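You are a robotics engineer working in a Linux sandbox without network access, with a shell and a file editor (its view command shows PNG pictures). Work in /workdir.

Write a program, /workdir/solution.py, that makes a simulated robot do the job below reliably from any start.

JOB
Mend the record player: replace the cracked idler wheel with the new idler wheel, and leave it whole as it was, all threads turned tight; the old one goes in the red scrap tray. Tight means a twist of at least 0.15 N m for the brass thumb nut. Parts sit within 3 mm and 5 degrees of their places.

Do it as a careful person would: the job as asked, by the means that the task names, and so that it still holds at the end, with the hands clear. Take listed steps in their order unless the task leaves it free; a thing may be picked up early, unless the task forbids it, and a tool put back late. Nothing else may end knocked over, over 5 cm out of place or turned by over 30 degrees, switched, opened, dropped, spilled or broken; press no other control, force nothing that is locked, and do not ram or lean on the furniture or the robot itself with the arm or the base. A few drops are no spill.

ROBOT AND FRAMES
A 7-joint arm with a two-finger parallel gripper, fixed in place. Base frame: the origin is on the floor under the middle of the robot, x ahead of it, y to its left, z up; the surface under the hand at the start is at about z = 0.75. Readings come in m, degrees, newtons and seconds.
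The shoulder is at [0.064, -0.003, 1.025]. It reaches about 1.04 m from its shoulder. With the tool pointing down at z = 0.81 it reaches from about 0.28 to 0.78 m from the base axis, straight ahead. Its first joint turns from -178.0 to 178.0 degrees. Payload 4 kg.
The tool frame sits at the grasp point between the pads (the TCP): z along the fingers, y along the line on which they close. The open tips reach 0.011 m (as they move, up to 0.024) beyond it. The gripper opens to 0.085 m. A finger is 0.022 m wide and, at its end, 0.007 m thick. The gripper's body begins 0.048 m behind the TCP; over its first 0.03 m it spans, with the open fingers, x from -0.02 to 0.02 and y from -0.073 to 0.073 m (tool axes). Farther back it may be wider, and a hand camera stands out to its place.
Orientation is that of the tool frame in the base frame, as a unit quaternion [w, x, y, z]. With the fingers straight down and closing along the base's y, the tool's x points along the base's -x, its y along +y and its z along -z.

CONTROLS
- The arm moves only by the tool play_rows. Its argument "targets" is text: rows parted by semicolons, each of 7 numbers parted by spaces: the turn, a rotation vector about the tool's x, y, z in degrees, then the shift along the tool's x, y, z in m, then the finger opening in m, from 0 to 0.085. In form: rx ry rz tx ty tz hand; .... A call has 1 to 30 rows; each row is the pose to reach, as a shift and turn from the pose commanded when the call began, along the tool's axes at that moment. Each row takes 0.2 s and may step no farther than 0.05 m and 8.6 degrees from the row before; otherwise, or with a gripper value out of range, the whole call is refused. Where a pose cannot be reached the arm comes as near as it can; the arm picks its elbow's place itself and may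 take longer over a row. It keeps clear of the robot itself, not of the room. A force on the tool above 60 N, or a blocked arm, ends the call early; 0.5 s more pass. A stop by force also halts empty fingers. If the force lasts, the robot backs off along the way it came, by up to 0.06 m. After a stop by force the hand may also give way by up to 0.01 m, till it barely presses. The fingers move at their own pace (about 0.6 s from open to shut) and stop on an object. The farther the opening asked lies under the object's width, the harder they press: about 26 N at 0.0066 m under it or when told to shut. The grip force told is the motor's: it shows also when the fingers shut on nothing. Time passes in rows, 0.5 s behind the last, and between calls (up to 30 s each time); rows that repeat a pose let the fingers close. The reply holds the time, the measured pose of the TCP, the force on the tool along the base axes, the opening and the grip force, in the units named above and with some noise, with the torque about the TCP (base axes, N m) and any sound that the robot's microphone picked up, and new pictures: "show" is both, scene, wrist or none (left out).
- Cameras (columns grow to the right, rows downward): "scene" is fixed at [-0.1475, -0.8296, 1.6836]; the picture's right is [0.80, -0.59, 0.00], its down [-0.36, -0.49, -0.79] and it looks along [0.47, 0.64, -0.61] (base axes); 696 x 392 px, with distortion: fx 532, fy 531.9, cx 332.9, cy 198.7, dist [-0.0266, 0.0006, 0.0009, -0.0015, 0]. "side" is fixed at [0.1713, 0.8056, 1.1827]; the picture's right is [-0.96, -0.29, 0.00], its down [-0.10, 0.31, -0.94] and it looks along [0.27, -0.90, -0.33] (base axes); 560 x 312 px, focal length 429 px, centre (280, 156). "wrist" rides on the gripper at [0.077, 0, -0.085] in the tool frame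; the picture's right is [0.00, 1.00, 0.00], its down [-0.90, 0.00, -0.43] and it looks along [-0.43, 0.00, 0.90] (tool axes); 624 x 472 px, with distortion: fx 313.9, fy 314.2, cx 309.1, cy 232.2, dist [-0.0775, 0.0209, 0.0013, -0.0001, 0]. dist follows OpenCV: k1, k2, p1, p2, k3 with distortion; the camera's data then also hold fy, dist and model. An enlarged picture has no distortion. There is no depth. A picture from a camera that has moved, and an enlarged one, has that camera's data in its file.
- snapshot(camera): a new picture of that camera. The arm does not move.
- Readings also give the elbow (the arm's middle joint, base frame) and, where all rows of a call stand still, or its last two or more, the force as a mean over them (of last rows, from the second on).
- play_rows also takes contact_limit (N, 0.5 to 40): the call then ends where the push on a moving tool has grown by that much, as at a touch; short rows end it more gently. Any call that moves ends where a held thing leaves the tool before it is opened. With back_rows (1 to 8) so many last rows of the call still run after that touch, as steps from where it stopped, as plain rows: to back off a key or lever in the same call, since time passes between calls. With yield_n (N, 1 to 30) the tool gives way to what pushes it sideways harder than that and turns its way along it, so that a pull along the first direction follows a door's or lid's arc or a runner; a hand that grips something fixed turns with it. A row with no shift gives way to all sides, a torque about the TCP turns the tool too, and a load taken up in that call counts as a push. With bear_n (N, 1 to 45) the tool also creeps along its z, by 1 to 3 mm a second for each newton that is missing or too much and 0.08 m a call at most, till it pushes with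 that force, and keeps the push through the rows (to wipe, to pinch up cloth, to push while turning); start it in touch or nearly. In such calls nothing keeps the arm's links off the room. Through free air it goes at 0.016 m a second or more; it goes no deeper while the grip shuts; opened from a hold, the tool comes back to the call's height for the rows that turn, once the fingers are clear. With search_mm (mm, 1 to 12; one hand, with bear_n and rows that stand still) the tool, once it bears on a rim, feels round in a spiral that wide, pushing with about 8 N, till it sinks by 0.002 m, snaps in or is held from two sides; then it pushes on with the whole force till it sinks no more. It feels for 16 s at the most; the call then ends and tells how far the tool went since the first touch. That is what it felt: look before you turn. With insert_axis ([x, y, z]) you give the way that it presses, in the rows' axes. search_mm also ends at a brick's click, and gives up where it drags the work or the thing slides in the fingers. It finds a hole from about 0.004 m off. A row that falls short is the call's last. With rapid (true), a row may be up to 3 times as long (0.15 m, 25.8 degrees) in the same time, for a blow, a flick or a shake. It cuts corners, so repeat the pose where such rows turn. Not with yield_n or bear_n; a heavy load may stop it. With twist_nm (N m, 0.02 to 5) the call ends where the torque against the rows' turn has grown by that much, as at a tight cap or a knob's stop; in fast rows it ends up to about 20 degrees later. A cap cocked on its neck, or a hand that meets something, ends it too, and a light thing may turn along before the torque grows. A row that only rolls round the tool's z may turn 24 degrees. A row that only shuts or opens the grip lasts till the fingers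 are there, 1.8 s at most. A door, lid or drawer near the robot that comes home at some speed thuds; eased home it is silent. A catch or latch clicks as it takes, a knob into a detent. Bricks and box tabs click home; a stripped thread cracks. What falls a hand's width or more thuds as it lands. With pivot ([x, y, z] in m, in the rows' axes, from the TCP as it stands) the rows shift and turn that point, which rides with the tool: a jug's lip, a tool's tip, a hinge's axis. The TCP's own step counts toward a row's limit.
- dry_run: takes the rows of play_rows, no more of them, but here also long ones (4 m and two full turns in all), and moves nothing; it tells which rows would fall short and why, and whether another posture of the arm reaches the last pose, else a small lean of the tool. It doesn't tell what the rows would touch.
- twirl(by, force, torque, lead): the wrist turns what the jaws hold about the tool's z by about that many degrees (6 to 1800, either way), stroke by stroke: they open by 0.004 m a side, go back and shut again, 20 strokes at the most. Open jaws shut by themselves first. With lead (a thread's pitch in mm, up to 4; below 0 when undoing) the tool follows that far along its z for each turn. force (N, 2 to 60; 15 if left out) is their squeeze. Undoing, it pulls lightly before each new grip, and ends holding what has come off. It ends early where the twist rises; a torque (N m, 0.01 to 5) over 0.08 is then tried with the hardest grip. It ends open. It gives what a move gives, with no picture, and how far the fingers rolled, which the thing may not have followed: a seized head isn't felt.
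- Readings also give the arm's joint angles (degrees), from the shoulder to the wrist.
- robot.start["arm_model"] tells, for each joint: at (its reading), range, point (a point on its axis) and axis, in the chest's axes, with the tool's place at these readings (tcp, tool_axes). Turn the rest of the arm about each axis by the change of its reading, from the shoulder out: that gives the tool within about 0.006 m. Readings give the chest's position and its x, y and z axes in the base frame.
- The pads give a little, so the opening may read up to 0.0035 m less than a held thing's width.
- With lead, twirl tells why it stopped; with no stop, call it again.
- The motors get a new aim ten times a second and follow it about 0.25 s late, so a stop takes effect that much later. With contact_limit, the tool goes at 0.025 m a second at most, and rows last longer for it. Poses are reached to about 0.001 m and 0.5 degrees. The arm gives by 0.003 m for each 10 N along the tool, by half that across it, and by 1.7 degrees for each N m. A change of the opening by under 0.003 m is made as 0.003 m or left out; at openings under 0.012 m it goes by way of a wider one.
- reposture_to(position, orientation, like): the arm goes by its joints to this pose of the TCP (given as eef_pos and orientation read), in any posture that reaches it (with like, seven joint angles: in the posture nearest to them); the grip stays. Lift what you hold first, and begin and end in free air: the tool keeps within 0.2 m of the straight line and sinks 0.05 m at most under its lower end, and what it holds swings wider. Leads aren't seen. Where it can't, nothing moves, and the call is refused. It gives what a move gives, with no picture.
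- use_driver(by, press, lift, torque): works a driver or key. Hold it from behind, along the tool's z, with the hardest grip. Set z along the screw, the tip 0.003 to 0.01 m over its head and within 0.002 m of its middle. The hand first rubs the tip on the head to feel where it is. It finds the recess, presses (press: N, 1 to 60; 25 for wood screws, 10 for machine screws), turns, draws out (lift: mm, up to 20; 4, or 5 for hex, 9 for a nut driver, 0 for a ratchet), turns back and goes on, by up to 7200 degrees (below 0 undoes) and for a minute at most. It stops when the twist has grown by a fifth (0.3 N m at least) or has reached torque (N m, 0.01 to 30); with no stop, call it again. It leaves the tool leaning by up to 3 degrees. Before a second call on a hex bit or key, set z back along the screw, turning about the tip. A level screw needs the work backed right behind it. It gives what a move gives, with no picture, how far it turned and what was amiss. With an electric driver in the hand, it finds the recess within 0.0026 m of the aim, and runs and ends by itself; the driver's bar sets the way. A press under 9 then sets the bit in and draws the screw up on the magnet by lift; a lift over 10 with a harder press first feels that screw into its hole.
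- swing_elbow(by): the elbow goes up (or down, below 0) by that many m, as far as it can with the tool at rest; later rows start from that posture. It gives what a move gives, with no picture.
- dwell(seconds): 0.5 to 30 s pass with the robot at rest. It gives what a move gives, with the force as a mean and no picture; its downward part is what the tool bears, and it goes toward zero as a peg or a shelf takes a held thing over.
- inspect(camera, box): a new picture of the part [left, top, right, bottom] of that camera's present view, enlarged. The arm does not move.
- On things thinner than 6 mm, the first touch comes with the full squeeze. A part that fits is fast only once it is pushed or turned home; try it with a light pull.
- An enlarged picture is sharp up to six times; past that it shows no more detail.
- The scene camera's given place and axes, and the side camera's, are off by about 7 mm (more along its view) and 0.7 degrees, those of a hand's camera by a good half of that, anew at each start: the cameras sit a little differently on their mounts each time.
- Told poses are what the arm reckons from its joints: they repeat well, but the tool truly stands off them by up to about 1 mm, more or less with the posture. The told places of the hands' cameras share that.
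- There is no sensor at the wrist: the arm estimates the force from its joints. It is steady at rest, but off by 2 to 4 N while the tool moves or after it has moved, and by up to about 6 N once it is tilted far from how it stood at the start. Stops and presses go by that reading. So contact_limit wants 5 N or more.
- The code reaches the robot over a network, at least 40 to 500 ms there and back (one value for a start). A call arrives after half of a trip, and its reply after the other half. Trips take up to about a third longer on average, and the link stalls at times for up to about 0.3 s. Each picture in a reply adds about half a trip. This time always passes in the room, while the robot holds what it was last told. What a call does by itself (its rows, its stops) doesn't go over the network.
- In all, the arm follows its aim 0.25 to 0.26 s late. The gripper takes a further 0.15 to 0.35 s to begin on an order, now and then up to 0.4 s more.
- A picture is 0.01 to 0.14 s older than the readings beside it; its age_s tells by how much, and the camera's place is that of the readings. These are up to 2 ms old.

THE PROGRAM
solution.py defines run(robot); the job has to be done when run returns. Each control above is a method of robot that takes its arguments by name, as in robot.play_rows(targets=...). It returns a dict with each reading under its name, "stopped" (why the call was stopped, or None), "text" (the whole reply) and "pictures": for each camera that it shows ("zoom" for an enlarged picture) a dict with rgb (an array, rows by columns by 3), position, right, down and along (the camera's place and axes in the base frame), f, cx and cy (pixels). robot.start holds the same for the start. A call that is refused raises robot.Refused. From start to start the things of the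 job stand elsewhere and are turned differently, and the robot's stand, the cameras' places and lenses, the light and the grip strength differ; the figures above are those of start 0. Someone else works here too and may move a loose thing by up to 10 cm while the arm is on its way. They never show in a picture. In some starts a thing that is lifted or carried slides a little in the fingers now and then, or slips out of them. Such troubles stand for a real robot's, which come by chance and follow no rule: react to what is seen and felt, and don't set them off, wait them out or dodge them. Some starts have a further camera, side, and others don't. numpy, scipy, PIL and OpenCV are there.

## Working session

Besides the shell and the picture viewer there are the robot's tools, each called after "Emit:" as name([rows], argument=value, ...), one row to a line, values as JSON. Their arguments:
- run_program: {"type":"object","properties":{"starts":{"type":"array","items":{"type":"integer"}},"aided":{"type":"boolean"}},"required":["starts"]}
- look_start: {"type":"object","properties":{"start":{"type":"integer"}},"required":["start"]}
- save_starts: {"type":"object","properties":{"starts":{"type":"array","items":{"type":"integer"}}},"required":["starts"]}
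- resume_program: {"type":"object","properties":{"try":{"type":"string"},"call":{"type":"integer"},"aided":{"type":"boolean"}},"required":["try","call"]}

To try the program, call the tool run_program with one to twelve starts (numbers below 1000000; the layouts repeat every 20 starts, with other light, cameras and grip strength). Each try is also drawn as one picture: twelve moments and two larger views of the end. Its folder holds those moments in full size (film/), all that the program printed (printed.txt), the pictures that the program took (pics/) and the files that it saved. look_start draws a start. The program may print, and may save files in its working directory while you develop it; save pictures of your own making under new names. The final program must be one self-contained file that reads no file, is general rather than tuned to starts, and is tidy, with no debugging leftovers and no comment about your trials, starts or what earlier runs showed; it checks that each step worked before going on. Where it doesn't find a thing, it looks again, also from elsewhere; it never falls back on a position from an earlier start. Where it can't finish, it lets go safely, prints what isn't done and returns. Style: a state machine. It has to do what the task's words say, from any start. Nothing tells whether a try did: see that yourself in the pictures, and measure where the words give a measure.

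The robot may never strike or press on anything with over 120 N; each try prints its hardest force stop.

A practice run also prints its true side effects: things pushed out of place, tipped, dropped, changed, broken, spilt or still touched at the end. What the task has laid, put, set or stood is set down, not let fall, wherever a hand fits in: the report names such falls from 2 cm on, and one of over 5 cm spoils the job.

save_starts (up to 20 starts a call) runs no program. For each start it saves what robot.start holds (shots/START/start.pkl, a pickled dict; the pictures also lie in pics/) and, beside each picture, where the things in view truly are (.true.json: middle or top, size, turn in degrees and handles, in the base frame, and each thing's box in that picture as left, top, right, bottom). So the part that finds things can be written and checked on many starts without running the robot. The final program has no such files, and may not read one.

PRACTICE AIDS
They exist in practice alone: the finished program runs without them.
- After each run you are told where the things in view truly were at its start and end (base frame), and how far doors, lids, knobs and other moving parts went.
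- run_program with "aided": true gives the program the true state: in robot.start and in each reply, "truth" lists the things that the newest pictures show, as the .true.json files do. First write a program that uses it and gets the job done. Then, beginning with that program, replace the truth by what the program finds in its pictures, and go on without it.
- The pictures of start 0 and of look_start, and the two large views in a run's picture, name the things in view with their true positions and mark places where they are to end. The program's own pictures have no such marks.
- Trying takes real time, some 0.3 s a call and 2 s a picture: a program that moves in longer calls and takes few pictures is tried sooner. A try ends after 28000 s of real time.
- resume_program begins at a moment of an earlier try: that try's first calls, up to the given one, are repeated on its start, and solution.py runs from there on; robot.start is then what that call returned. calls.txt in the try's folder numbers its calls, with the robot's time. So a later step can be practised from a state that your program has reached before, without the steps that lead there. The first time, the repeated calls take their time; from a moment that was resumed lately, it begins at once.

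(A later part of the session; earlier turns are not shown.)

View /workdir/v/a.png

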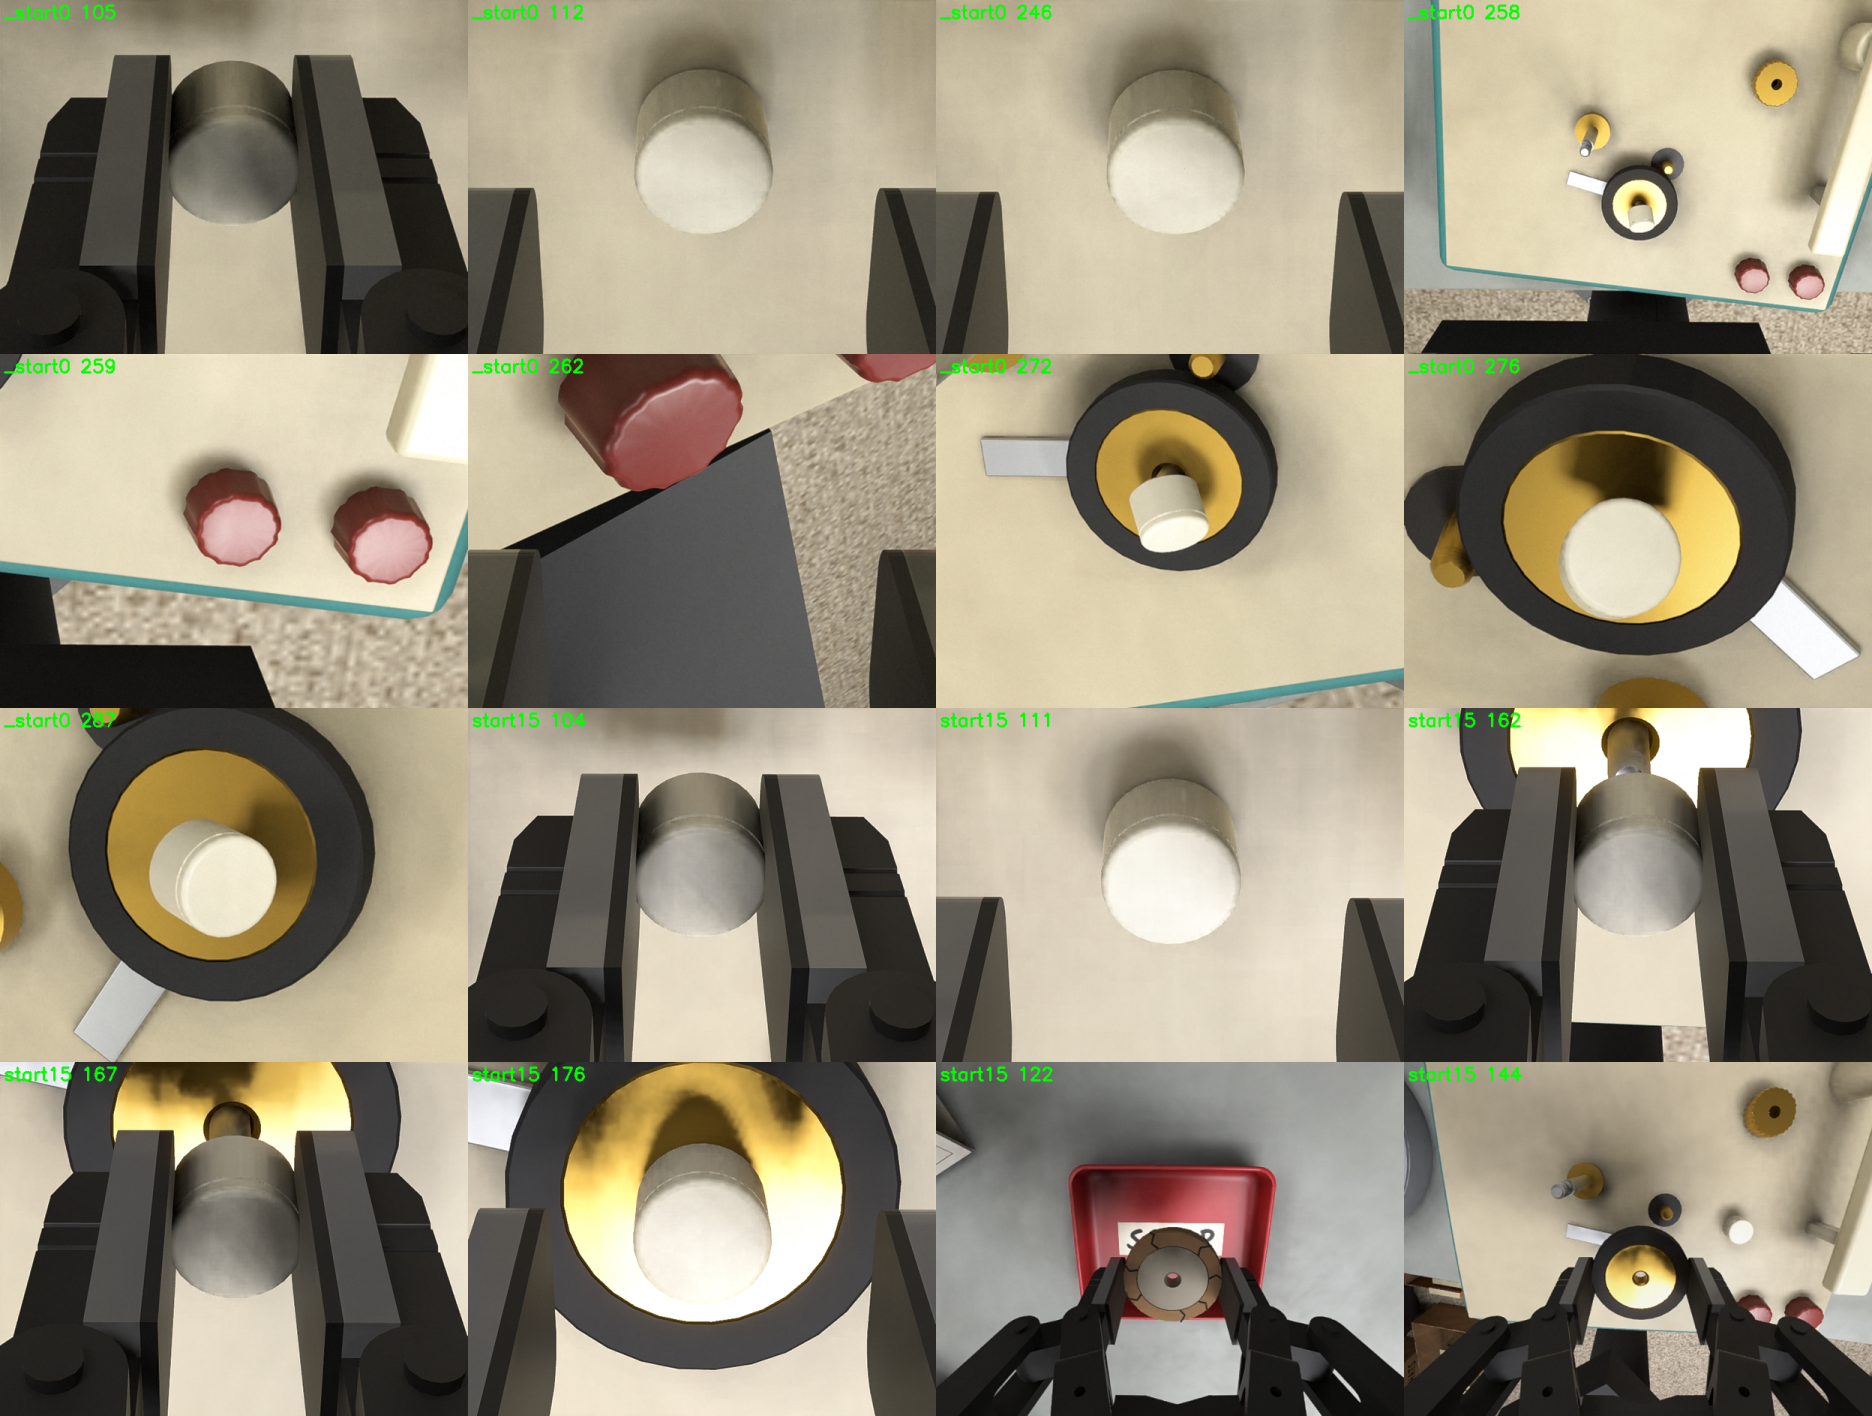

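```bash
cd /workdir && wc -l src/*.py && cat build.sh && cat src/a_model.py
```

```text
  163 src/a_model.py
  277 src/b_vision.py
  209 src/c_arm.py
  130 src/d_bench.py
  266 src/e_worker.py
  207 src/f_job.py
   95 src/z_dev.py
 1347 total
#!/bin/bash
# build.sh [dev]  -> solution.py ; always also prog.py (no dev part) for offline import
cd /workdir
python - "$@" <<'P'
import sys,glob
parts=[open(f).read().strip('\n') for f in sorted(glob.glob('src/[a-y]_*.py'))]
text='\n\n\n'.join(parts)+'\n'
open('prog.py','w').write(text)
for extra in sys.argv[1:]:
    if extra=='none': sys.exit()
    text+='\n\n'+open(f'src/z_{extra}.py').read()
open('solution.py','w').write(text)
P
"""Mends the record player by replacing its cracked idler wheel.

A state machine takes off the thumb nut, the platter and the keeper cap, swaps the wheel and puts
everything back. Parts are found and measured by their circular edges in the hand camera, which is
first calibrated on the platter. Lengths are in metres, angles in degrees unless said otherwise.
"""
from collections import Counter, namedtuple
from enum import Enum

import cv2
import numpy as np
from scipy.spatial.transform import Rotation

UP = np.array([0.0, 0.0, 1.0])
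FINGERS_DOWN = np.diag([-1.0, 1.0, -1.0])
ROUGH_TABLE = 0.75

# ---------------------------------------------------------------------------------------------
# The things of the job
# ---------------------------------------------------------------------------------------------

# A circular edge about (x, y) in a part's frame. Where its wall faces the camera it is seen at the
# height "bottom", elsewhere at "top". Contrast: 1 brighter inside, -1 darker inside, 0 either.
Ring = namedtuple('Ring', 'radius top bottom contrast x y', defaults=(0.0, 0.0))

# A round part, with its origin in the middle of its top. It is searched for by its first ring and
# gripped across "width" with the fingertips "depth" under its top. A hand that leans toward the
# robot reaches farther and keeps its camera off the leaflet behind the player.
Part = namedtuple('Part', 'name rings radius height width depth opening lean', defaults=(0,))

NUT = Part('thumb nut', (Ring(0.0122, 0, 0, 1), Ring(0.0032, 0, 0, -1), Ring(0.0125, -0.001, -0.012, 0)),
           0.013, 0.012, 0.026, 0.010, 0.042)
CAP = Part('keeper cap', (Ring(0.0078, -0.0004, -0.0004, 0), Ring(0.0079, -0.0004, -0.0122, 0)),
           0.008, 0.0125, 0.016, 0.010, 0.034)
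PLATTER = Part('platter', (Ring(0.0807, -0.014, -0.014, -1), Ring(0.0189, -0.0008, -0.014, 1)),
               0.085, 0.042, 0.038, 0.012, 0.058)
OLD_WHEEL = Part('cracked idler wheel', (Ring(0.0175, 0, 0, 0), Ring(0.0249, -0.0007, -0.0085, 0)),
                 0.025, 0.009, 0.050, 0.008, 0.066, 8)
NEW_WHEEL = Part('new idler wheel', (Ring(0.0175, 0, 0, 1), Ring(0.0249, -0.0007, -0.0085, 0)),
                 0.025, 0.009, 0.050, 0.008, 0.066, 8)

# The player's frame lies on the deck under the spindle, x toward the tone arm, y to the back.
DECK_HEIGHT = 0.070
BODY_MIDDLE, BODY_HALF = (0.045, -0.006), (0.150, 0.115)
SPINDLE, SPINDLE_TOP = (0.0, 0.0), 0.060
POST, POST_TOP = (0.0351, -0.0425), 0.024
MOTOR, MOTOR_TOP = (0.0502, -0.0166), 0.0146
KNOBS, KNOB_TOP = ((0.123, -0.086), (0.161, -0.086)), 0.014
ARM_MIDDLE, ARM_HALF, ARM_TOP = (0.158, 0.015), (0.014, 0.072), 0.046
COLLAR = Ring(0.011, 0.008, 0.0, -1)
DECK_RINGS = (COLLAR, Ring(0.011, 0.001, 0.0, -1, *MOTOR))
RESTS = {NUT: (0.106, 0.045), CAP: (0.098, -0.025), OLD_WHEEL: (-0.05, 0.04), NEW_WHEEL: (-0.05, 0.04)}

# Where each part's top lies in the player's frame when it is fitted.
SEATS = {NEW_WHEEL: (*POST, 0.0148), OLD_WHEEL: (*POST, 0.0148), CAP: (*POST, 0.0273),
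         PLATTER: (*SPINDLE, 0.047), NUT: (*SPINDLE, 0.059)}
PIN_TOPS = {NEW_WHEEL: POST_TOP, OLD_WHEEL: POST_TOP, CAP: POST_TOP, PLATTER: SPINDLE_TOP, NUT: SPINDLE_TOP}
THREAD_PITCH, THREAD_LENGTH = 0.001, 0.006
TIGHTENING_TWIST = 0.3
CAP_PUSH = 18.0

TRAY_HALF, TRAY_RIM, TRAY_FLOOR = (0.065, 0.055), 0.028, 0.004


class Setback(Exception):
    """A step did not work and may be tried again."""


# ---------------------------------------------------------------------------------------------
# Geometry
# ---------------------------------------------------------------------------------------------

def wrap(angle):
    return (angle + 180.0) % 360.0 - 180.0


def unit(vector):
    return vector / np.linalg.norm(vector)


def apart(a, b):
    """The level distance between two points."""
    return float(np.hypot(a[0] - b[0], a[1] - b[1]))


def bearing(vector):
    return float(np.degrees(np.arctan2(vector[1], vector[0])))


def level_ray(angle):
    return np.array([np.cos(np.radians(angle)), np.sin(np.radians(angle)), 0.0])


def turn(axis, angle):
    return Rotation.from_rotvec(np.asarray(axis) * np.radians(angle)).as_matrix()


def tip_over(axis):
    """The least rotation that takes the vertical to the given axis."""
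    hinge = np.cross(UP, axis)
    sine = np.linalg.norm(hinge)
    return turn(hinge / sine, np.degrees(np.arctan2(sine, axis[2]))) if sine > 1e-9 else np.eye(3)


class Pose:
    """A place p and a rotation R."""

    def __init__(self, p, R=np.eye(3)):
        self.p, self.R = np.array(p, float), R

    def __matmul__(self, other):
        return Pose(self.p + self.R @ other.p, self.R @ other.R)

    def inverse(self):
        return Pose(-self.R.T @ self.p, self.R.T)

    def outward(self, points):
        return np.asarray(points) @ self.R.T + self.p

    def inward(self, points):
        return (np.asarray(points) - self.p) @ self.R

    def shifted(self, shift):
        return Pose(self.p + shift, self.R)

    def nudged(self, change):
        """This pose after a shift and a rotation vector (radians) along its own axes."""
        return self @ Pose(change[:3], Rotation.from_rotvec(change[3:6]).as_matrix())

    @property
    def axis(self):
        return self.R[:, 2]

    @property
    def tilt(self):
        return float(np.degrees(np.arccos(min(1.0, abs(self.R[2, 2])))))


class Block:
    """An obstacle: a rectangle widened by a radius, up to the height of its frame."""

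    def __init__(self, frame, half=(0.0, 0.0), radius=0.0):
        self.frame, self.half, self.radius = frame, np.array(half), radius
        self.top = frame.p[2]

    def distance(self, points):
        """The level distance of points from the outline, negative inside it."""
        beyond = np.abs(self.frame.inward(points)[..., :2]) - self.half
        inside = np.minimum(beyond.max(-1), 0.0)
        return np.linalg.norm(np.maximum(beyond, 0.0), axis=-1) + inside - self.radius


def robust_solve(residuals, x, spread, scale, steps=4):
    """Gauss-Newton steps that discount residuals over scale; x is expected within spread of 0."""
    for _ in range(steps):
        r = residuals(x)
        jacobian = np.stack([(residuals(x + d) - r) / 1e-6 for d in 1e-6 * np.eye(len(x))], 1)
        weight = (0.0007 * (1.0 + (r / scale) ** 2)) ** -2.0
        normal = jacobian.T @ (weight[:, None] * jacobian) + np.diag(spread ** -2.0)
        x = x - np.linalg.solve(normal, jacobian.T @ (weight * r) + x / spread ** 2)
    return x
```

```bash
cd /workdir && cat src/b_vision.py
```

```text
# ---------------------------------------------------------------------------------------------
# Vision
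# ---------------------------------------------------------------------------------------------

RING_POINTS = 72
RING_RAYS = np.array([level_ray(a) for a in np.arange(RING_POINTS) * 360.0 / RING_POINTS])

# How far a fit may stray from its first guess: along x, y, z, then about them (radians).
LYING_FLAT = np.array([0.01, 0.01, 0.0003, 1e-5, 1e-5, 1e-5])
ANY_HEIGHT = np.array([0.01, 0.01, 0.02, 1e-5, 1e-5, 1e-5])
ON_A_PIN = np.array([0.0001, 0.0001, 0.02, 1e-5, 1e-5, 1e-5])
ANY_TILT = np.array([0.01, 0.01, 0.02, 0.3, 0.3, 1e-5])
IN_THE_HAND = np.array([0.005, 0.0005, 0.005, 0.01, 0.2, 1e-5])
UNMOVED = np.array([1e-5, 0.0005, 1e-5, 1e-5, 1e-5, 1e-5])
TURNED = np.array([0.01, 0.01, 0.0003, 1e-5, 1e-5, 0.1])

Match = namedtuple('Match', 'pose support')


def told_camera(picture):
    u, _, vt = np.linalg.svd(np.array([picture[k] for k in ('right', 'down', 'along')], float).T)
    return Pose(picture['position'], u @ vt)


class View:
    """A picture with the pose of its camera and, for the hand camera, that of the tool."""

    def __init__(self, picture, camera, tool=None):
        self.rgb = picture['rgb'].astype(np.float32)
        self.camera, self.tool = camera, tool
        self.focal = np.array([picture['f'], picture.get('fy', picture['f'])])
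        self.centre = np.array([picture['cx'], picture['cy']])
        self.distortion = picture.get('dist', np.zeros(5))

    def project(self, points):
        q = self.camera.inward(points)
        x, y = np.moveaxis(np.clip(q[..., :2] / np.maximum(q[..., 2:], 1e-3), -2, 2), -1, 0)
        k1, k2, p1, p2, k3 = self.distortion
        r2 = x * x + y * y
        gain = 1 + r2 * (k1 + r2 * (k2 + r2 * k3))
        return self.centre + self.focal * np.stack([
            x * gain + 2 * p1 * x * y + p2 * (r2 + 2 * x * x),
            y * gain + 2 * p2 * x * y + p1 * (r2 + 2 * y * y)], -1)

    def at_height(self, point, height):
        """The point at that height on the same line of sight."""
        sight = point - self.camera.p
        return self.camera.p + sight * (height - self.camera.p[2]) / sight[2]

    def pixel(self, point):
        """The size of a pixel at that point."""
        return max(self.camera.inward(point)[2], 0.05) / self.focal[0]

    def colours(self, points):
        """The colours seen at a 2-D array of points, NaN outside the picture."""
        uv = self.project(points).astype(np.float32)
        return cv2.remap(self.rgb, uv[..., 0], uv[..., 1], cv2.INTER_LINEAR,
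                         borderValue=(np.nan,) * 3)

    def colour_round(self, pose, radius, height=0.0):
        """The median colour on a circle about a part's axis."""
        seen = self.colours(pose.outward(radius * RING_RAYS + height * UP)[None])[0]
        seen = seen[np.isfinite(seen[:, 0])]
        return np.median(seen, 0) + 1.0 if len(seen) else np.ones(3)


def level_grid(centre, reach, step):
    ticks = np.arange(-reach, reach, step)
    return np.stack(np.broadcast_arrays(centre[0] + ticks, centre[1] + ticks[:, None], centre[2]), -1)


def trace(view, ring, pose, band):
    """Sight lines to the strongest edges within band of a ring, and the heights they belong to."""
    middle = np.array([ring.x, ring.y, 0.0])
    facing = RING_RAYS @ (pose.inward(view.camera.p) - middle) > ring.radius
    heights = np.where(facing, ring.bottom, ring.top)
    on_ring = middle + ring.radius * RING_RAYS + heights[:, None] * UP
    pixel = view.pixel(pose.p)
    step = max(0.5 * pixel, band / 24)
    count = int(max(band, 2 * pixel) / step)
    offsets = step * np.arange(-count - 3, count + 4)
    profiles = view.colours(pose.outward(on_ring[:, None] + offsets[:, None] * RING_RAYS[:, None]))
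    in_view = np.isfinite(profiles).all((1, 2))
    change = 6.0 * np.gradient(cv2.GaussianBlur(np.nan_to_num(profiles), (0, 1), 1.5), axis=1)
    strength = np.linalg.norm(change, axis=2) / 3 ** 0.5
    if ring.contrast:
        strength *= ring.contrast * change.sum(2) < 0
    peak = strength[:, 3:-3].argmax(1) + 3
    before, at, after = (strength[np.arange(RING_POINTS), peak + k] for k in (-1, 0, 1))
    between = 0.5 * (before - after) / np.minimum(before - 2 * at + after, -1e-6)
    found = in_view & (at > 5.0) & (at >= before) & (at >= after)
    edge = on_ring + (offsets[peak] + step * between)[:, None] * RING_RAYS
    return view.camera.inward(pose.outward(edge[found])), heights[found]


def misfit(camera, ring, sights, heights):
    """How far traced edges lie outside their ring, for a camera pose in the part's frame."""
    rays = sights @ camera.R.T
    hits = camera.p + ((heights - camera.p[2]) / rays[:, 2])[:, None] * rays
    return np.hypot(hits[:, 0] - ring.x, hits[:, 1] - ring.y) - ring.radius


def support(view, rings, pose):
    """The share of the rings that shows as an edge where this pose puts it."""
    camera, pixel = pose.inverse() @ view.camera, view.pixel(pose.p)
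    tolerance = max(0.0004, 0.6 * pixel)
    errors = [misfit(camera, ring, *trace(view, ring, pose, 2.5 * tolerance)) for ring in rings]
    return np.mean([np.sum(np.abs(e) < tolerance) for e in errors]) / RING_POINTS


def fit_rings(view, rings, guess, spread, slack=0.002):
    """Lays a part's rings onto the edges within about slack of a guessed pose."""
    change = np.zeros(6)
    for share in (1.0, 0.6, 0.3, 0.15):
        pose = guess.nudged(change)
        bands = [max(0.0007, min(share * slack * (1 + 25 * ring.radius), 0.5 * ring.radius))
                 for ring in rings]
        edges = [trace(view, ring, pose, band) for ring, band in zip(rings, bands)]

        def residuals(x):
            camera = guess.nudged(x).inverse() @ view.camera
            return np.concatenate([misfit(camera, r, *e) for r, e in zip(rings, edges)])

        scale = 0.5 * max(max(bands), view.pixel(pose.p))
        change = robust_solve(residuals, change, spread, scale)
    pose = guess.nudged(change)
    return Match(pose, support(view, rings, pose))


def plainest_fit(view, part, free, options):
    """The first of some constrained fits that does about as well as a free one.

    Only small parts need this: their size in the picture tells their distance poorly.
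    """
    matches = (fit_rings(view, part.rings, *option) for option in options if part.radius < 0.02)
    return next((match for match in matches if match.support > 0.85 * free.support), free)


def likely_poses(view, ring, planes, reach, count):
    """The likeliest poses of a part that shows this ring, with its top in one of the planes."""
    y, x = np.mgrid[-13:14, -13:14]
    band = np.exp(-0.5 * ((np.hypot(x, y) - 10) / 0.9) ** 2)
    template = band / band.sum() * np.exp(2j * np.arctan2(y, x))
    found = []
    for plane in planes:
        grid = plane.outward(level_grid(ring.top * UP, reach + 1.3 * ring.radius, ring.radius / 10))
        plan = view.colours(grid)
        seen = cv2.erode(np.isfinite(plan[..., 0]).astype(np.uint8), np.ones((7, 7)))
        plan = cv2.GaussianBlur(np.nan_to_num(plan), (0, 0), 0.7)
        grain = ((np.gradient(plan, axis=1) + 1j * np.gradient(plan, axis=0)) ** 2).sum(2)
        grain *= seen / (np.abs(grain) + 40.0)
        score = sum(cv2.filter2D(np.float32(of(grain)), -1, np.float32(of(template)),
                                 borderType=cv2.BORDER_CONSTANT) for of in (np.real, np.imag))
        peaks = (score >= cv2.dilate(score, np.ones((7, 7)))) & (score > 0.15)
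        found += [(s, Pose(p - ring.top * plane.axis, plane.R)) for s, p in zip(score[peaks], grid[peaks])]
    return [pose for _, pose in sorted(found, key=lambda pair: -pair[0])[:count]]


def warmth(colour):
    return (colour[0] - colour[2]) / (colour[0] + colour[2])


def has_its_colours(view, part, pose, grey):
    """Whether the colours at a pose are the part's; grey is how the camera sees the table."""
    def at(radius, height=0.0):
        return view.colour_round(pose, radius, height) / grey

    if part is PLATTER:
        mat, hub = at(0.05, -0.014), at(0.016)
        return mat.mean() < 0.7 * hub.mean() and mat[0] > mat[1]
    if part is NEW_WHEEL:
        return at(0.021).mean() < min(0.6, 0.8 * at(0.011).mean())
    if part is OLD_WHEEL:
        return warmth(at(0.021)) > max(0.15, warmth(at(0.013)) + 0.08)
    toward = unit(pose.inward(view.camera.p) * [1, 1, 0])
    wall = view.colour_round(pose @ Pose(toward * part.radius), 0.001, -0.5 * part.height) / grey
    top = at(0.6 * part.radius)
    if part is NUT:
        return (max(warmth(top), warmth(wall)) > 0.3 or top.mean() > 1.2) and top[1] > 0.6 * top[0]
    return top.mean() > 0.9 and warmth(top) < 0.16 and wall[1] > 0.8 * wall[0]


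def is_red(colours):
    red, green, blue = np.moveaxis(np.nan_to_num(colours), -1, 0)
    return (red > 1.45 * green + 10) & (red > 1.35 * blue + 10) & (green < 1.25 * blue + 8)


def is_teal(colours):
    red, green, blue = np.moveaxis(np.nan_to_num(colours), -1, 0)
    return (green > 1.2 * red + 4) & (blue > 1.05 * red + 4)


def player_frame(view, origin):
    """The player's frame at this origin, turned to match the rim of its teal case."""
    rim = np.array([(x, y) for a in np.linspace(-0.9, 0.9, 20) for s in (-1, 1) for x, y in ((a, s), (s, a))])
    case = np.concatenate([np.c_[BODY_MIDDLE + rim * np.subtract(BODY_HALF, inset), np.full(len(rim), -0.004)]
                           for inset in np.arange(-0.002, 0.011, 0.002)])
    frames = [Pose(origin, turn(UP, angle)) for angle in range(360)]
    teal = is_teal(view.colours(np.array([frame.outward(case) for frame in frames])))
    best = np.convolve(np.tile(teal.mean(1), 3), [1, 2, 3, 2, 1], 'same')[360:720].argmax()
    return Match(frames[best], teal[best].reshape(-1, len(rim)).any(0).mean())


def find_player(view, rings, centre, reach):
    """The player's frame, found by the first of its rings; centre lies at the deck's height."""
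    for guess in likely_poses(view, rings[0], [Pose(centre)], reach, 5):
        ring = fit_rings(view, rings[:1], guess, ANY_HEIGHT)
        frame = player_frame(view, view.at_height(ring.pose.p, centre[2]))
        if ring.support > 0.4 and frame.support > 0.4:
            return frame.pose
    return None


def calibrate(views, mount, platter):
    """The camera's mount and the platter's pose that explain all views best, and the mean misfit."""
    traced = []
    for view in views:
        for guess in likely_poses(view, PLATTER.rings[0], [platter], 0.03, 1):
            pose = fit_rings(view, PLATTER.rings, guess, ANY_TILT, 0.003).pose
            traced += [(view.tool, ring, trace(view, ring, pose, 0.001)) for ring in PLATTER.rings]
    if len(traced) < len(views) * len(PLATTER.rings):
        raise Setback('the platter is missing from a picture')

    def residuals(x):
        frame = platter.shifted(x[6:]).inverse()
        return np.concatenate([misfit(frame @ tool @ mount.nudged(x[:6]), ring, *edges)
                               for tool, ring, edges in traced])

    x, spread = np.zeros(9), np.array([0.002] * 3 + [0.003] * 3 + [0.02] * 3)
    for scale in (0.02, 0.003, 0.0005):
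        x = robust_solve(residuals, x, spread, scale)
    return mount.nudged(x[:6]), platter.shifted(x[6:]), np.median(np.abs(residuals(x)))


def tray_is_at(view, tray):
    """Whether the half of the tray's rim that lies toward the camera is where this pose puts it."""
    square = RING_RAYS[:, :2] / np.abs(RING_RAYS[:, :2]).max(1, keepdims=True)
    square = square[RING_RAYS @ tray.inward(view.camera.p) > 0]
    inside, outside = (np.c_[square * np.add(TRAY_HALF, by), np.full(len(square), TRAY_RIM - TRAY_FLOOR)]
                       for by in (-0.010, 0.016))
    red = is_red(view.colours(tray.outward(np.array([inside, outside]))))
    return red[0].mean() > 0.7 and red[1].mean() < 0.3


def find_tray(view, centre, reach):
    """The frame of the red tray's floor, if the whole tray shows; centre lies on the table."""
    step = 0.002
    grid = level_grid(centre + 0.8 * TRAY_RIM * UP, reach, step)
    red = cv2.morphologyEx(is_red(view.colours(grid)).astype(np.uint8), cv2.MORPH_CLOSE, np.ones((5, 5)))
    for outline in cv2.findContours(red, cv2.RETR_EXTERNAL, cv2.CHAIN_APPROX_SIMPLE)[0]:
        middle, size, angle = cv2.minAreaRect(outline)
        if np.abs(np.sort(size)[::-1] * step / 2 - TRAY_HALF).max() < 0.009:
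            x, y = grid[0, 0, :2] + step * np.array(middle)
            return Pose((x, y, centre[2] + TRAY_FLOOR), turn(UP, angle + 90 * (size[0] < size[1])))
    return None


def table_grey(view, player):
    """The colour of the table top round the player."""
    grid = level_grid(player.outward((*BODY_MIDDLE, -DECK_HEIGHT)), 0.3, 0.005)
    gap = Block(player @ Pose((*BODY_MIDDLE, 0)), BODY_HALF).distance(grid)
    seen = view.colours(grid)[(gap > 0.04) & (gap < 0.13)]
    seen = seen[np.isfinite(seen[:, 0])]
    plain = seen[(np.ptp(seen, axis=1) < 0.25 * seen.max(1)) & (seen.mean(1) > 70)]
    return np.median(plain if len(plain) else seen, 0)


def bare_table(view, grid, grey):
    """Which points of a level grid show plain table top."""
    plan = np.nan_to_num(view.colours(grid)) / grey
    brightness = plan.mean(2)
    tint = np.ptp(cv2.GaussianBlur(plan, (0, 0), 1.0), axis=2) / (brightness + 0.01)
    smooth = np.log(cv2.GaussianBlur(brightness, (0, 0), 0.8) + 0.05)
    edge = np.hypot(*np.gradient(smooth))
    return (brightness > 0.55) & (brightness < 1.4) & (tint < 0.13) & (edge < 0.04)
```

```bash
cd /workdir && cat src/c_arm.py src/d_bench.py
```

```text
# ---------------------------------------------------------------------------------------------
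# The arm and its hand camera
# ---------------------------------------------------------------------------------------------

FULL_OPENING = 0.085
GIVE = 0.0003


def tip_reach(opening):
    """How far the fingertips stand out beyond the tool point."""
    return np.sqrt(0.0575 ** 2 - (opening / 2 - 0.0055) ** 2) - 0.033


def hand_points(opening):
    """Points on the fingers, the body, the camera and its line of sight, in the tool's frame."""
    side, tip = opening / 2, tip_reach(opening)
    sections = [(0.011, side, tip), (0.011, side + 0.007, tip), (0.011, side + 0.012, tip - 0.012),
                (0.014, side + 0.018, tip - 0.035), (0.019, side + 0.030, tip - 0.050),
                (0.020, 0.073, -0.048)]
    fingers = [(a * x, b * y, z) for x, y, z in sections for a in (-1, 0, 1) for b in (-1, 1)]
    camera = [(x, y, -0.065) for x in (0.06, 0.11) for y in (-0.025, 0.0, 0.025)]
    return np.array(fingers + camera + [(0.025, 0.0, -0.005), (0.045, 0.0, -0.035)])


def tool_pose(point, yaw, axis=UP):
    """The tool at a point, its fingers pointing against axis."""
    return Pose(point, tip_over(axis) @ turn(UP, yaw) @ FINGERS_DOWN)


def usual_hold(part, lean):
    """The tool's pose in the frame of a gripped part, whose x points to the camera's side."""
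    R = turn((0, 1, 0), -lean) @ turn(UP, 180) @ FINGERS_DOWN
    depth = part.depth - 0.011 * np.sin(np.radians(lean))
    return Pose(-depth * UP - tip_reach(part.width) * R[:, 2], R)


def yaw_of(tool):
    return bearing(-(tip_over(-tool.axis).T @ tool.R)[:, 0])


class Arm:
    """Moves the tool, watches the grip and takes the hand camera's pictures."""

    def __init__(self, robot):
        self.robot = robot
        self.opening = FULL_OPENING
        self.held = None
        self.note(robot.start)
        model = robot.start['arm_model']
        joints = np.array(model['point']) + robot.start['chest position']
        self.shoulder = np.array([*joints[0, :2], joints[1, 2]])
        self.span = np.linalg.norm(joints[3] - joints[1]) + np.linalg.norm(joints[5] - joints[3])
        self.hand_length = np.linalg.norm(joints[5] - self.pose.p)
        picture = robot.start['pictures']['wrist']
        self.told_mount = self.mount = self.pose.inverse() @ told_camera(picture)
        self.lens = View(picture, self.mount)

    def note(self, reply):
        w, x, y, z = reply['orientation']
        self.pose = Pose(reply['eef_pos'], Rotation.from_quat([x, y, z, w]).as_matrix())
        self.reply = reply
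        return reply

    @property
    def pace(self):
        return 0.016 if self.held else 0.03

    def azimuth(self, point):
        return bearing(point - self.shoulder)

    def roll(self, tool):
        """The wrist's roll for a tool pose: 0 with the camera on the side away from the robot."""
        return wrap(yaw_of(tool) - self.azimuth(tool.p) + 180.0)

    def facing(self, point, roll):
        return tool_pose(point, self.azimuth(point) + roll - 180.0)

    def reaches(self, tool):
        wrist = tool.p - self.hand_length * tool.axis
        return 0.27 < np.linalg.norm(wrist - self.shoulder) < self.span - 0.012

    def within_reach(self, tool):
        """The pose, leaned toward the robot as far as it takes to reach it."""
        hinge = level_ray(self.azimuth(tool.p) - 90.0)
        leaned = (Pose(tool.p, turn(hinge, lean) @ tool.R) for lean in range(0, 45))
        return next((pose for pose in leaned if self.reaches(pose)), tool)

    def play(self, poses, origin=None, **options):
        """Runs rows through the poses and raises a setback if the held part is gone."""
        origin = (origin or self.pose).inverse()
        rows = []
        for pose in poses:
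            step = origin @ pose
            numbers = (*Rotation.from_matrix(step.R).as_rotvec(degrees=True), *step.p, self.opening)
            rows.append(' '.join(f'{n:.5f}' for n in numbers))
        self.note(self.robot.play_rows(targets=';'.join(rows), **options))
        if self.held and self.reply['finger_gap'] < 0.6 * self.held.width:
            lost, self.held = self.held, None
            raise Setback(f'the {lost.name} left the fingers')
        return self.reply['stopped']

    def grips(self, part):
        return -0.0045 < self.reply['finger_gap'] - part.width < 0.003

    def set_opening(self, opening):
        self.opening = opening
        self.play([self.pose])

    def route(self, goal):
        """Poses along the straight line to a goal that keep the wrist off its stops."""
        start, wrist = self.pose, self.reply['joint angles'][6]
        roll = wrist + wrap(self.roll(start) - wrist)
        swing = wrap(self.azimuth(goal.p) - self.azimuth(start.p)) + self.roll(goal) - roll
        angle = abs(swing) + np.degrees(np.linalg.norm(goal.axis - start.axis))
        count = int(max(np.linalg.norm(goal.p - start.p) / self.pace, angle / 7.5)) + 1
        return [tool_pose(start.p + s * (goal.p - start.p), yaw_of(start) + s * swing,
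                          -unit(start.axis + s * (goal.axis - start.axis)))
                for s in np.linspace(0, 1, count + 1)]

    def follow(self, route):
        """Moves through free air along a route that may have steps in its height."""
        poses = []
        for last, pose in zip([self.pose] + route, route):
            count = int(np.linalg.norm(pose.p - last.p) / (1.2 * self.pace)) + 1
            poses += [Pose(p, pose.R) for p in np.linspace(last.p, pose.p, count + 1)[1:]]
        poses += route[-1:]
        for first in range(0, len(poses), 22):
            stopped = self.play(poses[first:first + 22], poses[first - 1] if first else None)
            if stopped:
                raise Setback(f'a move ended early: {stopped}')

    def move(self, goal):
        self.follow(self.route(goal)[1:])

    def rise_to(self, height):
        if self.pose.p[2] < height:
            self.move(self.within_reach(Pose((*self.pose.p[:2], height), self.pose.R)))

    def settle(self, goal):
        """Takes out what is left of the error after a move."""
        for _ in range(3):
            if np.linalg.norm(self.pose.p - goal.p) < 0.0004:
                return
            self.move(goal)

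    def shift(self, way, **options):
        """Moves by a short way from the commanded pose, which differs from the read one in contact."""
        count = int(np.linalg.norm(way) / 0.02) + 1
        return self.play([self.pose.shifted(way * (k + 1) / count) for k in range(count)], **options)

    def feel(self, way, limit=6.0, expected=None):
        """Moves until something stops the tool and tells whether it did.

        A stop that comes before the expected distance is tested by pressing on a little.
        """
        start, direction, length = self.pose.p, unit(way), np.linalg.norm(way)
        for _ in range(8):
            left = length - (self.pose.p - start) @ direction
            if left < 0.0005 or not self.shift(left * direction, contact_limit=limit):
                return False
            if expected is not None and (self.pose.p - start) @ direction > expected:
                return True
            before = self.pose.p
            self.shift(0.0015 * direction)
            if (self.pose.p - before) @ direction < 0.0006:
                self.shift(-0.0015 * direction)
                return True
        return True

    def press(self, force, **options):
        self.play([self.pose] * 6, bear_n=force, insert_axis=(-UP @ self.pose.R).tolist(), **options)

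    def ease_off(self):
        """Takes all but a light touch off what the tool presses down on."""
        excess = self.reply['ft_force'][2] - 4.0
        if excess > 1.0:
            self.shift(GIVE * excess * UP)

    def twirl(self, **options):
        self.note(self.robot.twirl(**options))
        self.opening = self.reply['finger_gap']
        return self.reply['stopped'] or ''

    def raise_elbow(self):
        self.note(self.robot.swing_elbow(by=0.3))

    def reposture(self, tool):
        """Goes to a pose high above the table with the elbow up and the wrist in mid range."""
        x, y, z, w = Rotation.from_matrix(tool.R).as_quat().tolist()
        like = [self.azimuth(tool.p), 20.0, 0.0, 80.0, 0.0, 80.0, self.roll(tool)]
        self.note(self.robot.reposture_to(position=tool.p.tolist(), orientation=[w, x, y, z], like=like))

    def view(self, picture):
        tool = Pose(self.pose.p, told_camera(picture).R @ self.told_mount.R.T)
        return View(picture, tool @ self.mount, tool)

    def look(self):
        return self.view(self.robot.snapshot(camera='wrist')['pictures']['wrist'])

    def zoom(self, point, radius):
        """An enlarged picture of what lies within radius of a point."""
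        self.lens.camera = self.pose @ self.mount
        size = np.array(self.lens.rgb.shape[1::-1])
        half = size / 2 * np.clip(2 * radius / self.lens.pixel(point) / size[1], 1 / 6, 1.0)
        middle = np.clip(self.lens.project(point), half, size - half)
        box = [int(n) for n in (*(middle - half), *(middle + half))]
        return self.view(self.robot.inspect(camera='wrist', box=box)['pictures']['zoom'])


# ---------------------------------------------------------------------------------------------
# What is known of the bench
# ---------------------------------------------------------------------------------------------

CLUTTER_HEIGHT = 0.044
CLEARANCE = 0.012
FINGER_ROOM = 0.007


class Bench:
    """The last known poses of the player, the tray and the parts, and the room between them."""

    def __init__(self):
        self.player = self.tray = self.platter_rest = self.grey = None
        self.places = {}

    @property
    def table(self):
        return self.player.p[2] - DECK_HEIGHT

    def on_player(self, xy, height=0.0):
        return self.player @ Pose((*xy, height))

    def over_player(self, point):
        return Block(self.on_player(BODY_MIDDLE), BODY_HALF).distance(point) < 0

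    def move_player(self, player):
        """Notes a new pose of the player, which takes along what lies on it."""
        for part, pose in self.places.items():
            if self.over_player(pose.p):
                self.places[part] = player @ self.player.inverse() @ pose
        self.player = player

    def seat(self, part):
        return self.player @ Pose(SEATS[part])

    def rest(self, part):
        """Where a part is set aside."""
        return self.platter_rest if part is PLATTER else self.on_player(RESTS[part], part.height)

    def pin_length(self, part):
        """How far a part has to rise from its seat to come off its pin."""
        return PIN_TOPS[part] - SEATS[part][2] + part.height

    def height_on_pin(self, part):
        """How far a part lies above its seat, or None if it is not on its pin."""
        pose, seat = self.places.get(part), self.seat(part)
        if pose is None or apart(pose.p, seat.p) > 0.002 or pose.tilt > 4:
            return None
        return pose.p[2] - seat.p[2]

    def is_seated(self, part):
        height = self.height_on_pin(part)
        return height is not None and abs(height) < 0.0018

    def in_tray(self, part):
        if part not in self.places or self.tray is None:
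            return False
        offset = np.abs(self.tray.inward(self.places[part].p))
        return all(offset < (*np.subtract(TRAY_HALF, part.radius), part.height + 0.006))

    def landmarks(self):
        """The rings that show where the player stands, in its own frame."""
        if self.height_on_pin(PLATTER) is None:
            return DECK_RINGS
        x, y, z = self.player.inward(self.places[PLATTER].p)
        return [r._replace(top=r.top + z, bottom=r.bottom + z, x=x, y=y) for r in PLATTER.rings]

    def blocks(self, but):
        """The obstacles on the table, but for one part."""
        at = self.on_player
        blocks = [Block(at(BODY_MIDDLE), BODY_HALF), Block(at(ARM_MIDDLE, ARM_TOP), ARM_HALF),
                  Block(at(SPINDLE, SPINDLE_TOP), radius=0.003), Block(at(POST, POST_TOP), radius=0.003),
                  Block(at(SPINDLE, COLLAR.top), radius=COLLAR.radius), Block(at(MOTOR, MOTOR_TOP), radius=0.004)]
        blocks += [Block(at(knob, KNOB_TOP), radius=0.012) for knob in KNOBS]
        for part, pose in self.places.items():
            if part is not but:
                slope = np.sin(np.radians(pose.tilt))
                steps = [(part.width / 2, 0.0), (part.radius, part.rings[0].top)]
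                blocks += [Block(Pose(pose.p + (z + slope * r) * UP), radius=r) for r, z in steps]
        return blocks

    def lying_height(self, part, point):
        """The height of a part's top if it lies flat on what is under this point."""
        tops = [block.top for block in self.blocks(part)
                if block.distance(point) < 0 and block.top < point[2]]
        return max(tops + [self.table]) + part.height

    def may_lie_at(self, part, point):
        ground = self.player.p[2] if self.over_player(point) else self.table
        return -0.006 < point[2] - part.height - ground < 0.075

    def safe_height(self, tool, opening, part=None, hold=None):
        """The least height at which the tool and a part that it holds pass over everything."""
        points = tool.outward(hand_points(opening))
        margins = np.full(len(points), 0.02)
        if part:
            pose = tool @ hold.inverse()
            drop = part.height + part.radius * np.sin(np.radians(pose.tilt))
            points, margins = np.vstack([points, pose.p - drop * UP]), np.append(margins, part.radius + 0.02)
        lifts = [block.top - points[block.distance(points) < margins, 2].min(initial=9.0)
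                 for block in self.blocks(part)]
        if not self.over_player(tool.p):
            lifts.append(self.table + CLUTTER_HEIGHT - points[:, 2].min())
        return tool.p[2] + max(lifts) + CLEARANCE

    def room(self, tool, part):
        """The room that is left round a hand at a part, counted up to FINGER_ROOM."""
        points = tool.outward(np.vstack([hand_points(part.opening), hand_points(part.width)]))
        return min(block.distance(points[points[:, 2] < block.top]).min(initial=FINGER_ROOM)
                   for block in self.blocks(part))

    def measure(self, view, part, guess):
        """A part's pose near a guess."""
        free = fit_rings(view, part.rings, guess, ANY_TILT)
        point, seat = free.pose.p, self.seat(part).p
        options = [(Pose(view.at_height(point, self.lying_height(part, point))), LYING_FLAT)]
        if apart(point, seat) < 0.005:
            options.insert(0, (Pose((*seat[:2], point[2])), ON_A_PIN))
        return plainest_fit(view, part, free, options)

    def recognise(self, view, part, planes, reach, count):
        """The poses at which a part seems to show, the best first."""
        matches = [self.measure(view, part, guess)
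                   for guess in likely_poses(view, part.rings[0], planes, reach, count)]
        return [match.pose for match in sorted(matches, key=lambda match: -match.support)
                if match.support > 0.45 and self.may_lie_at(part, match.pose.p)
                and has_its_colours(view, part, match.pose, self.grey)]
```

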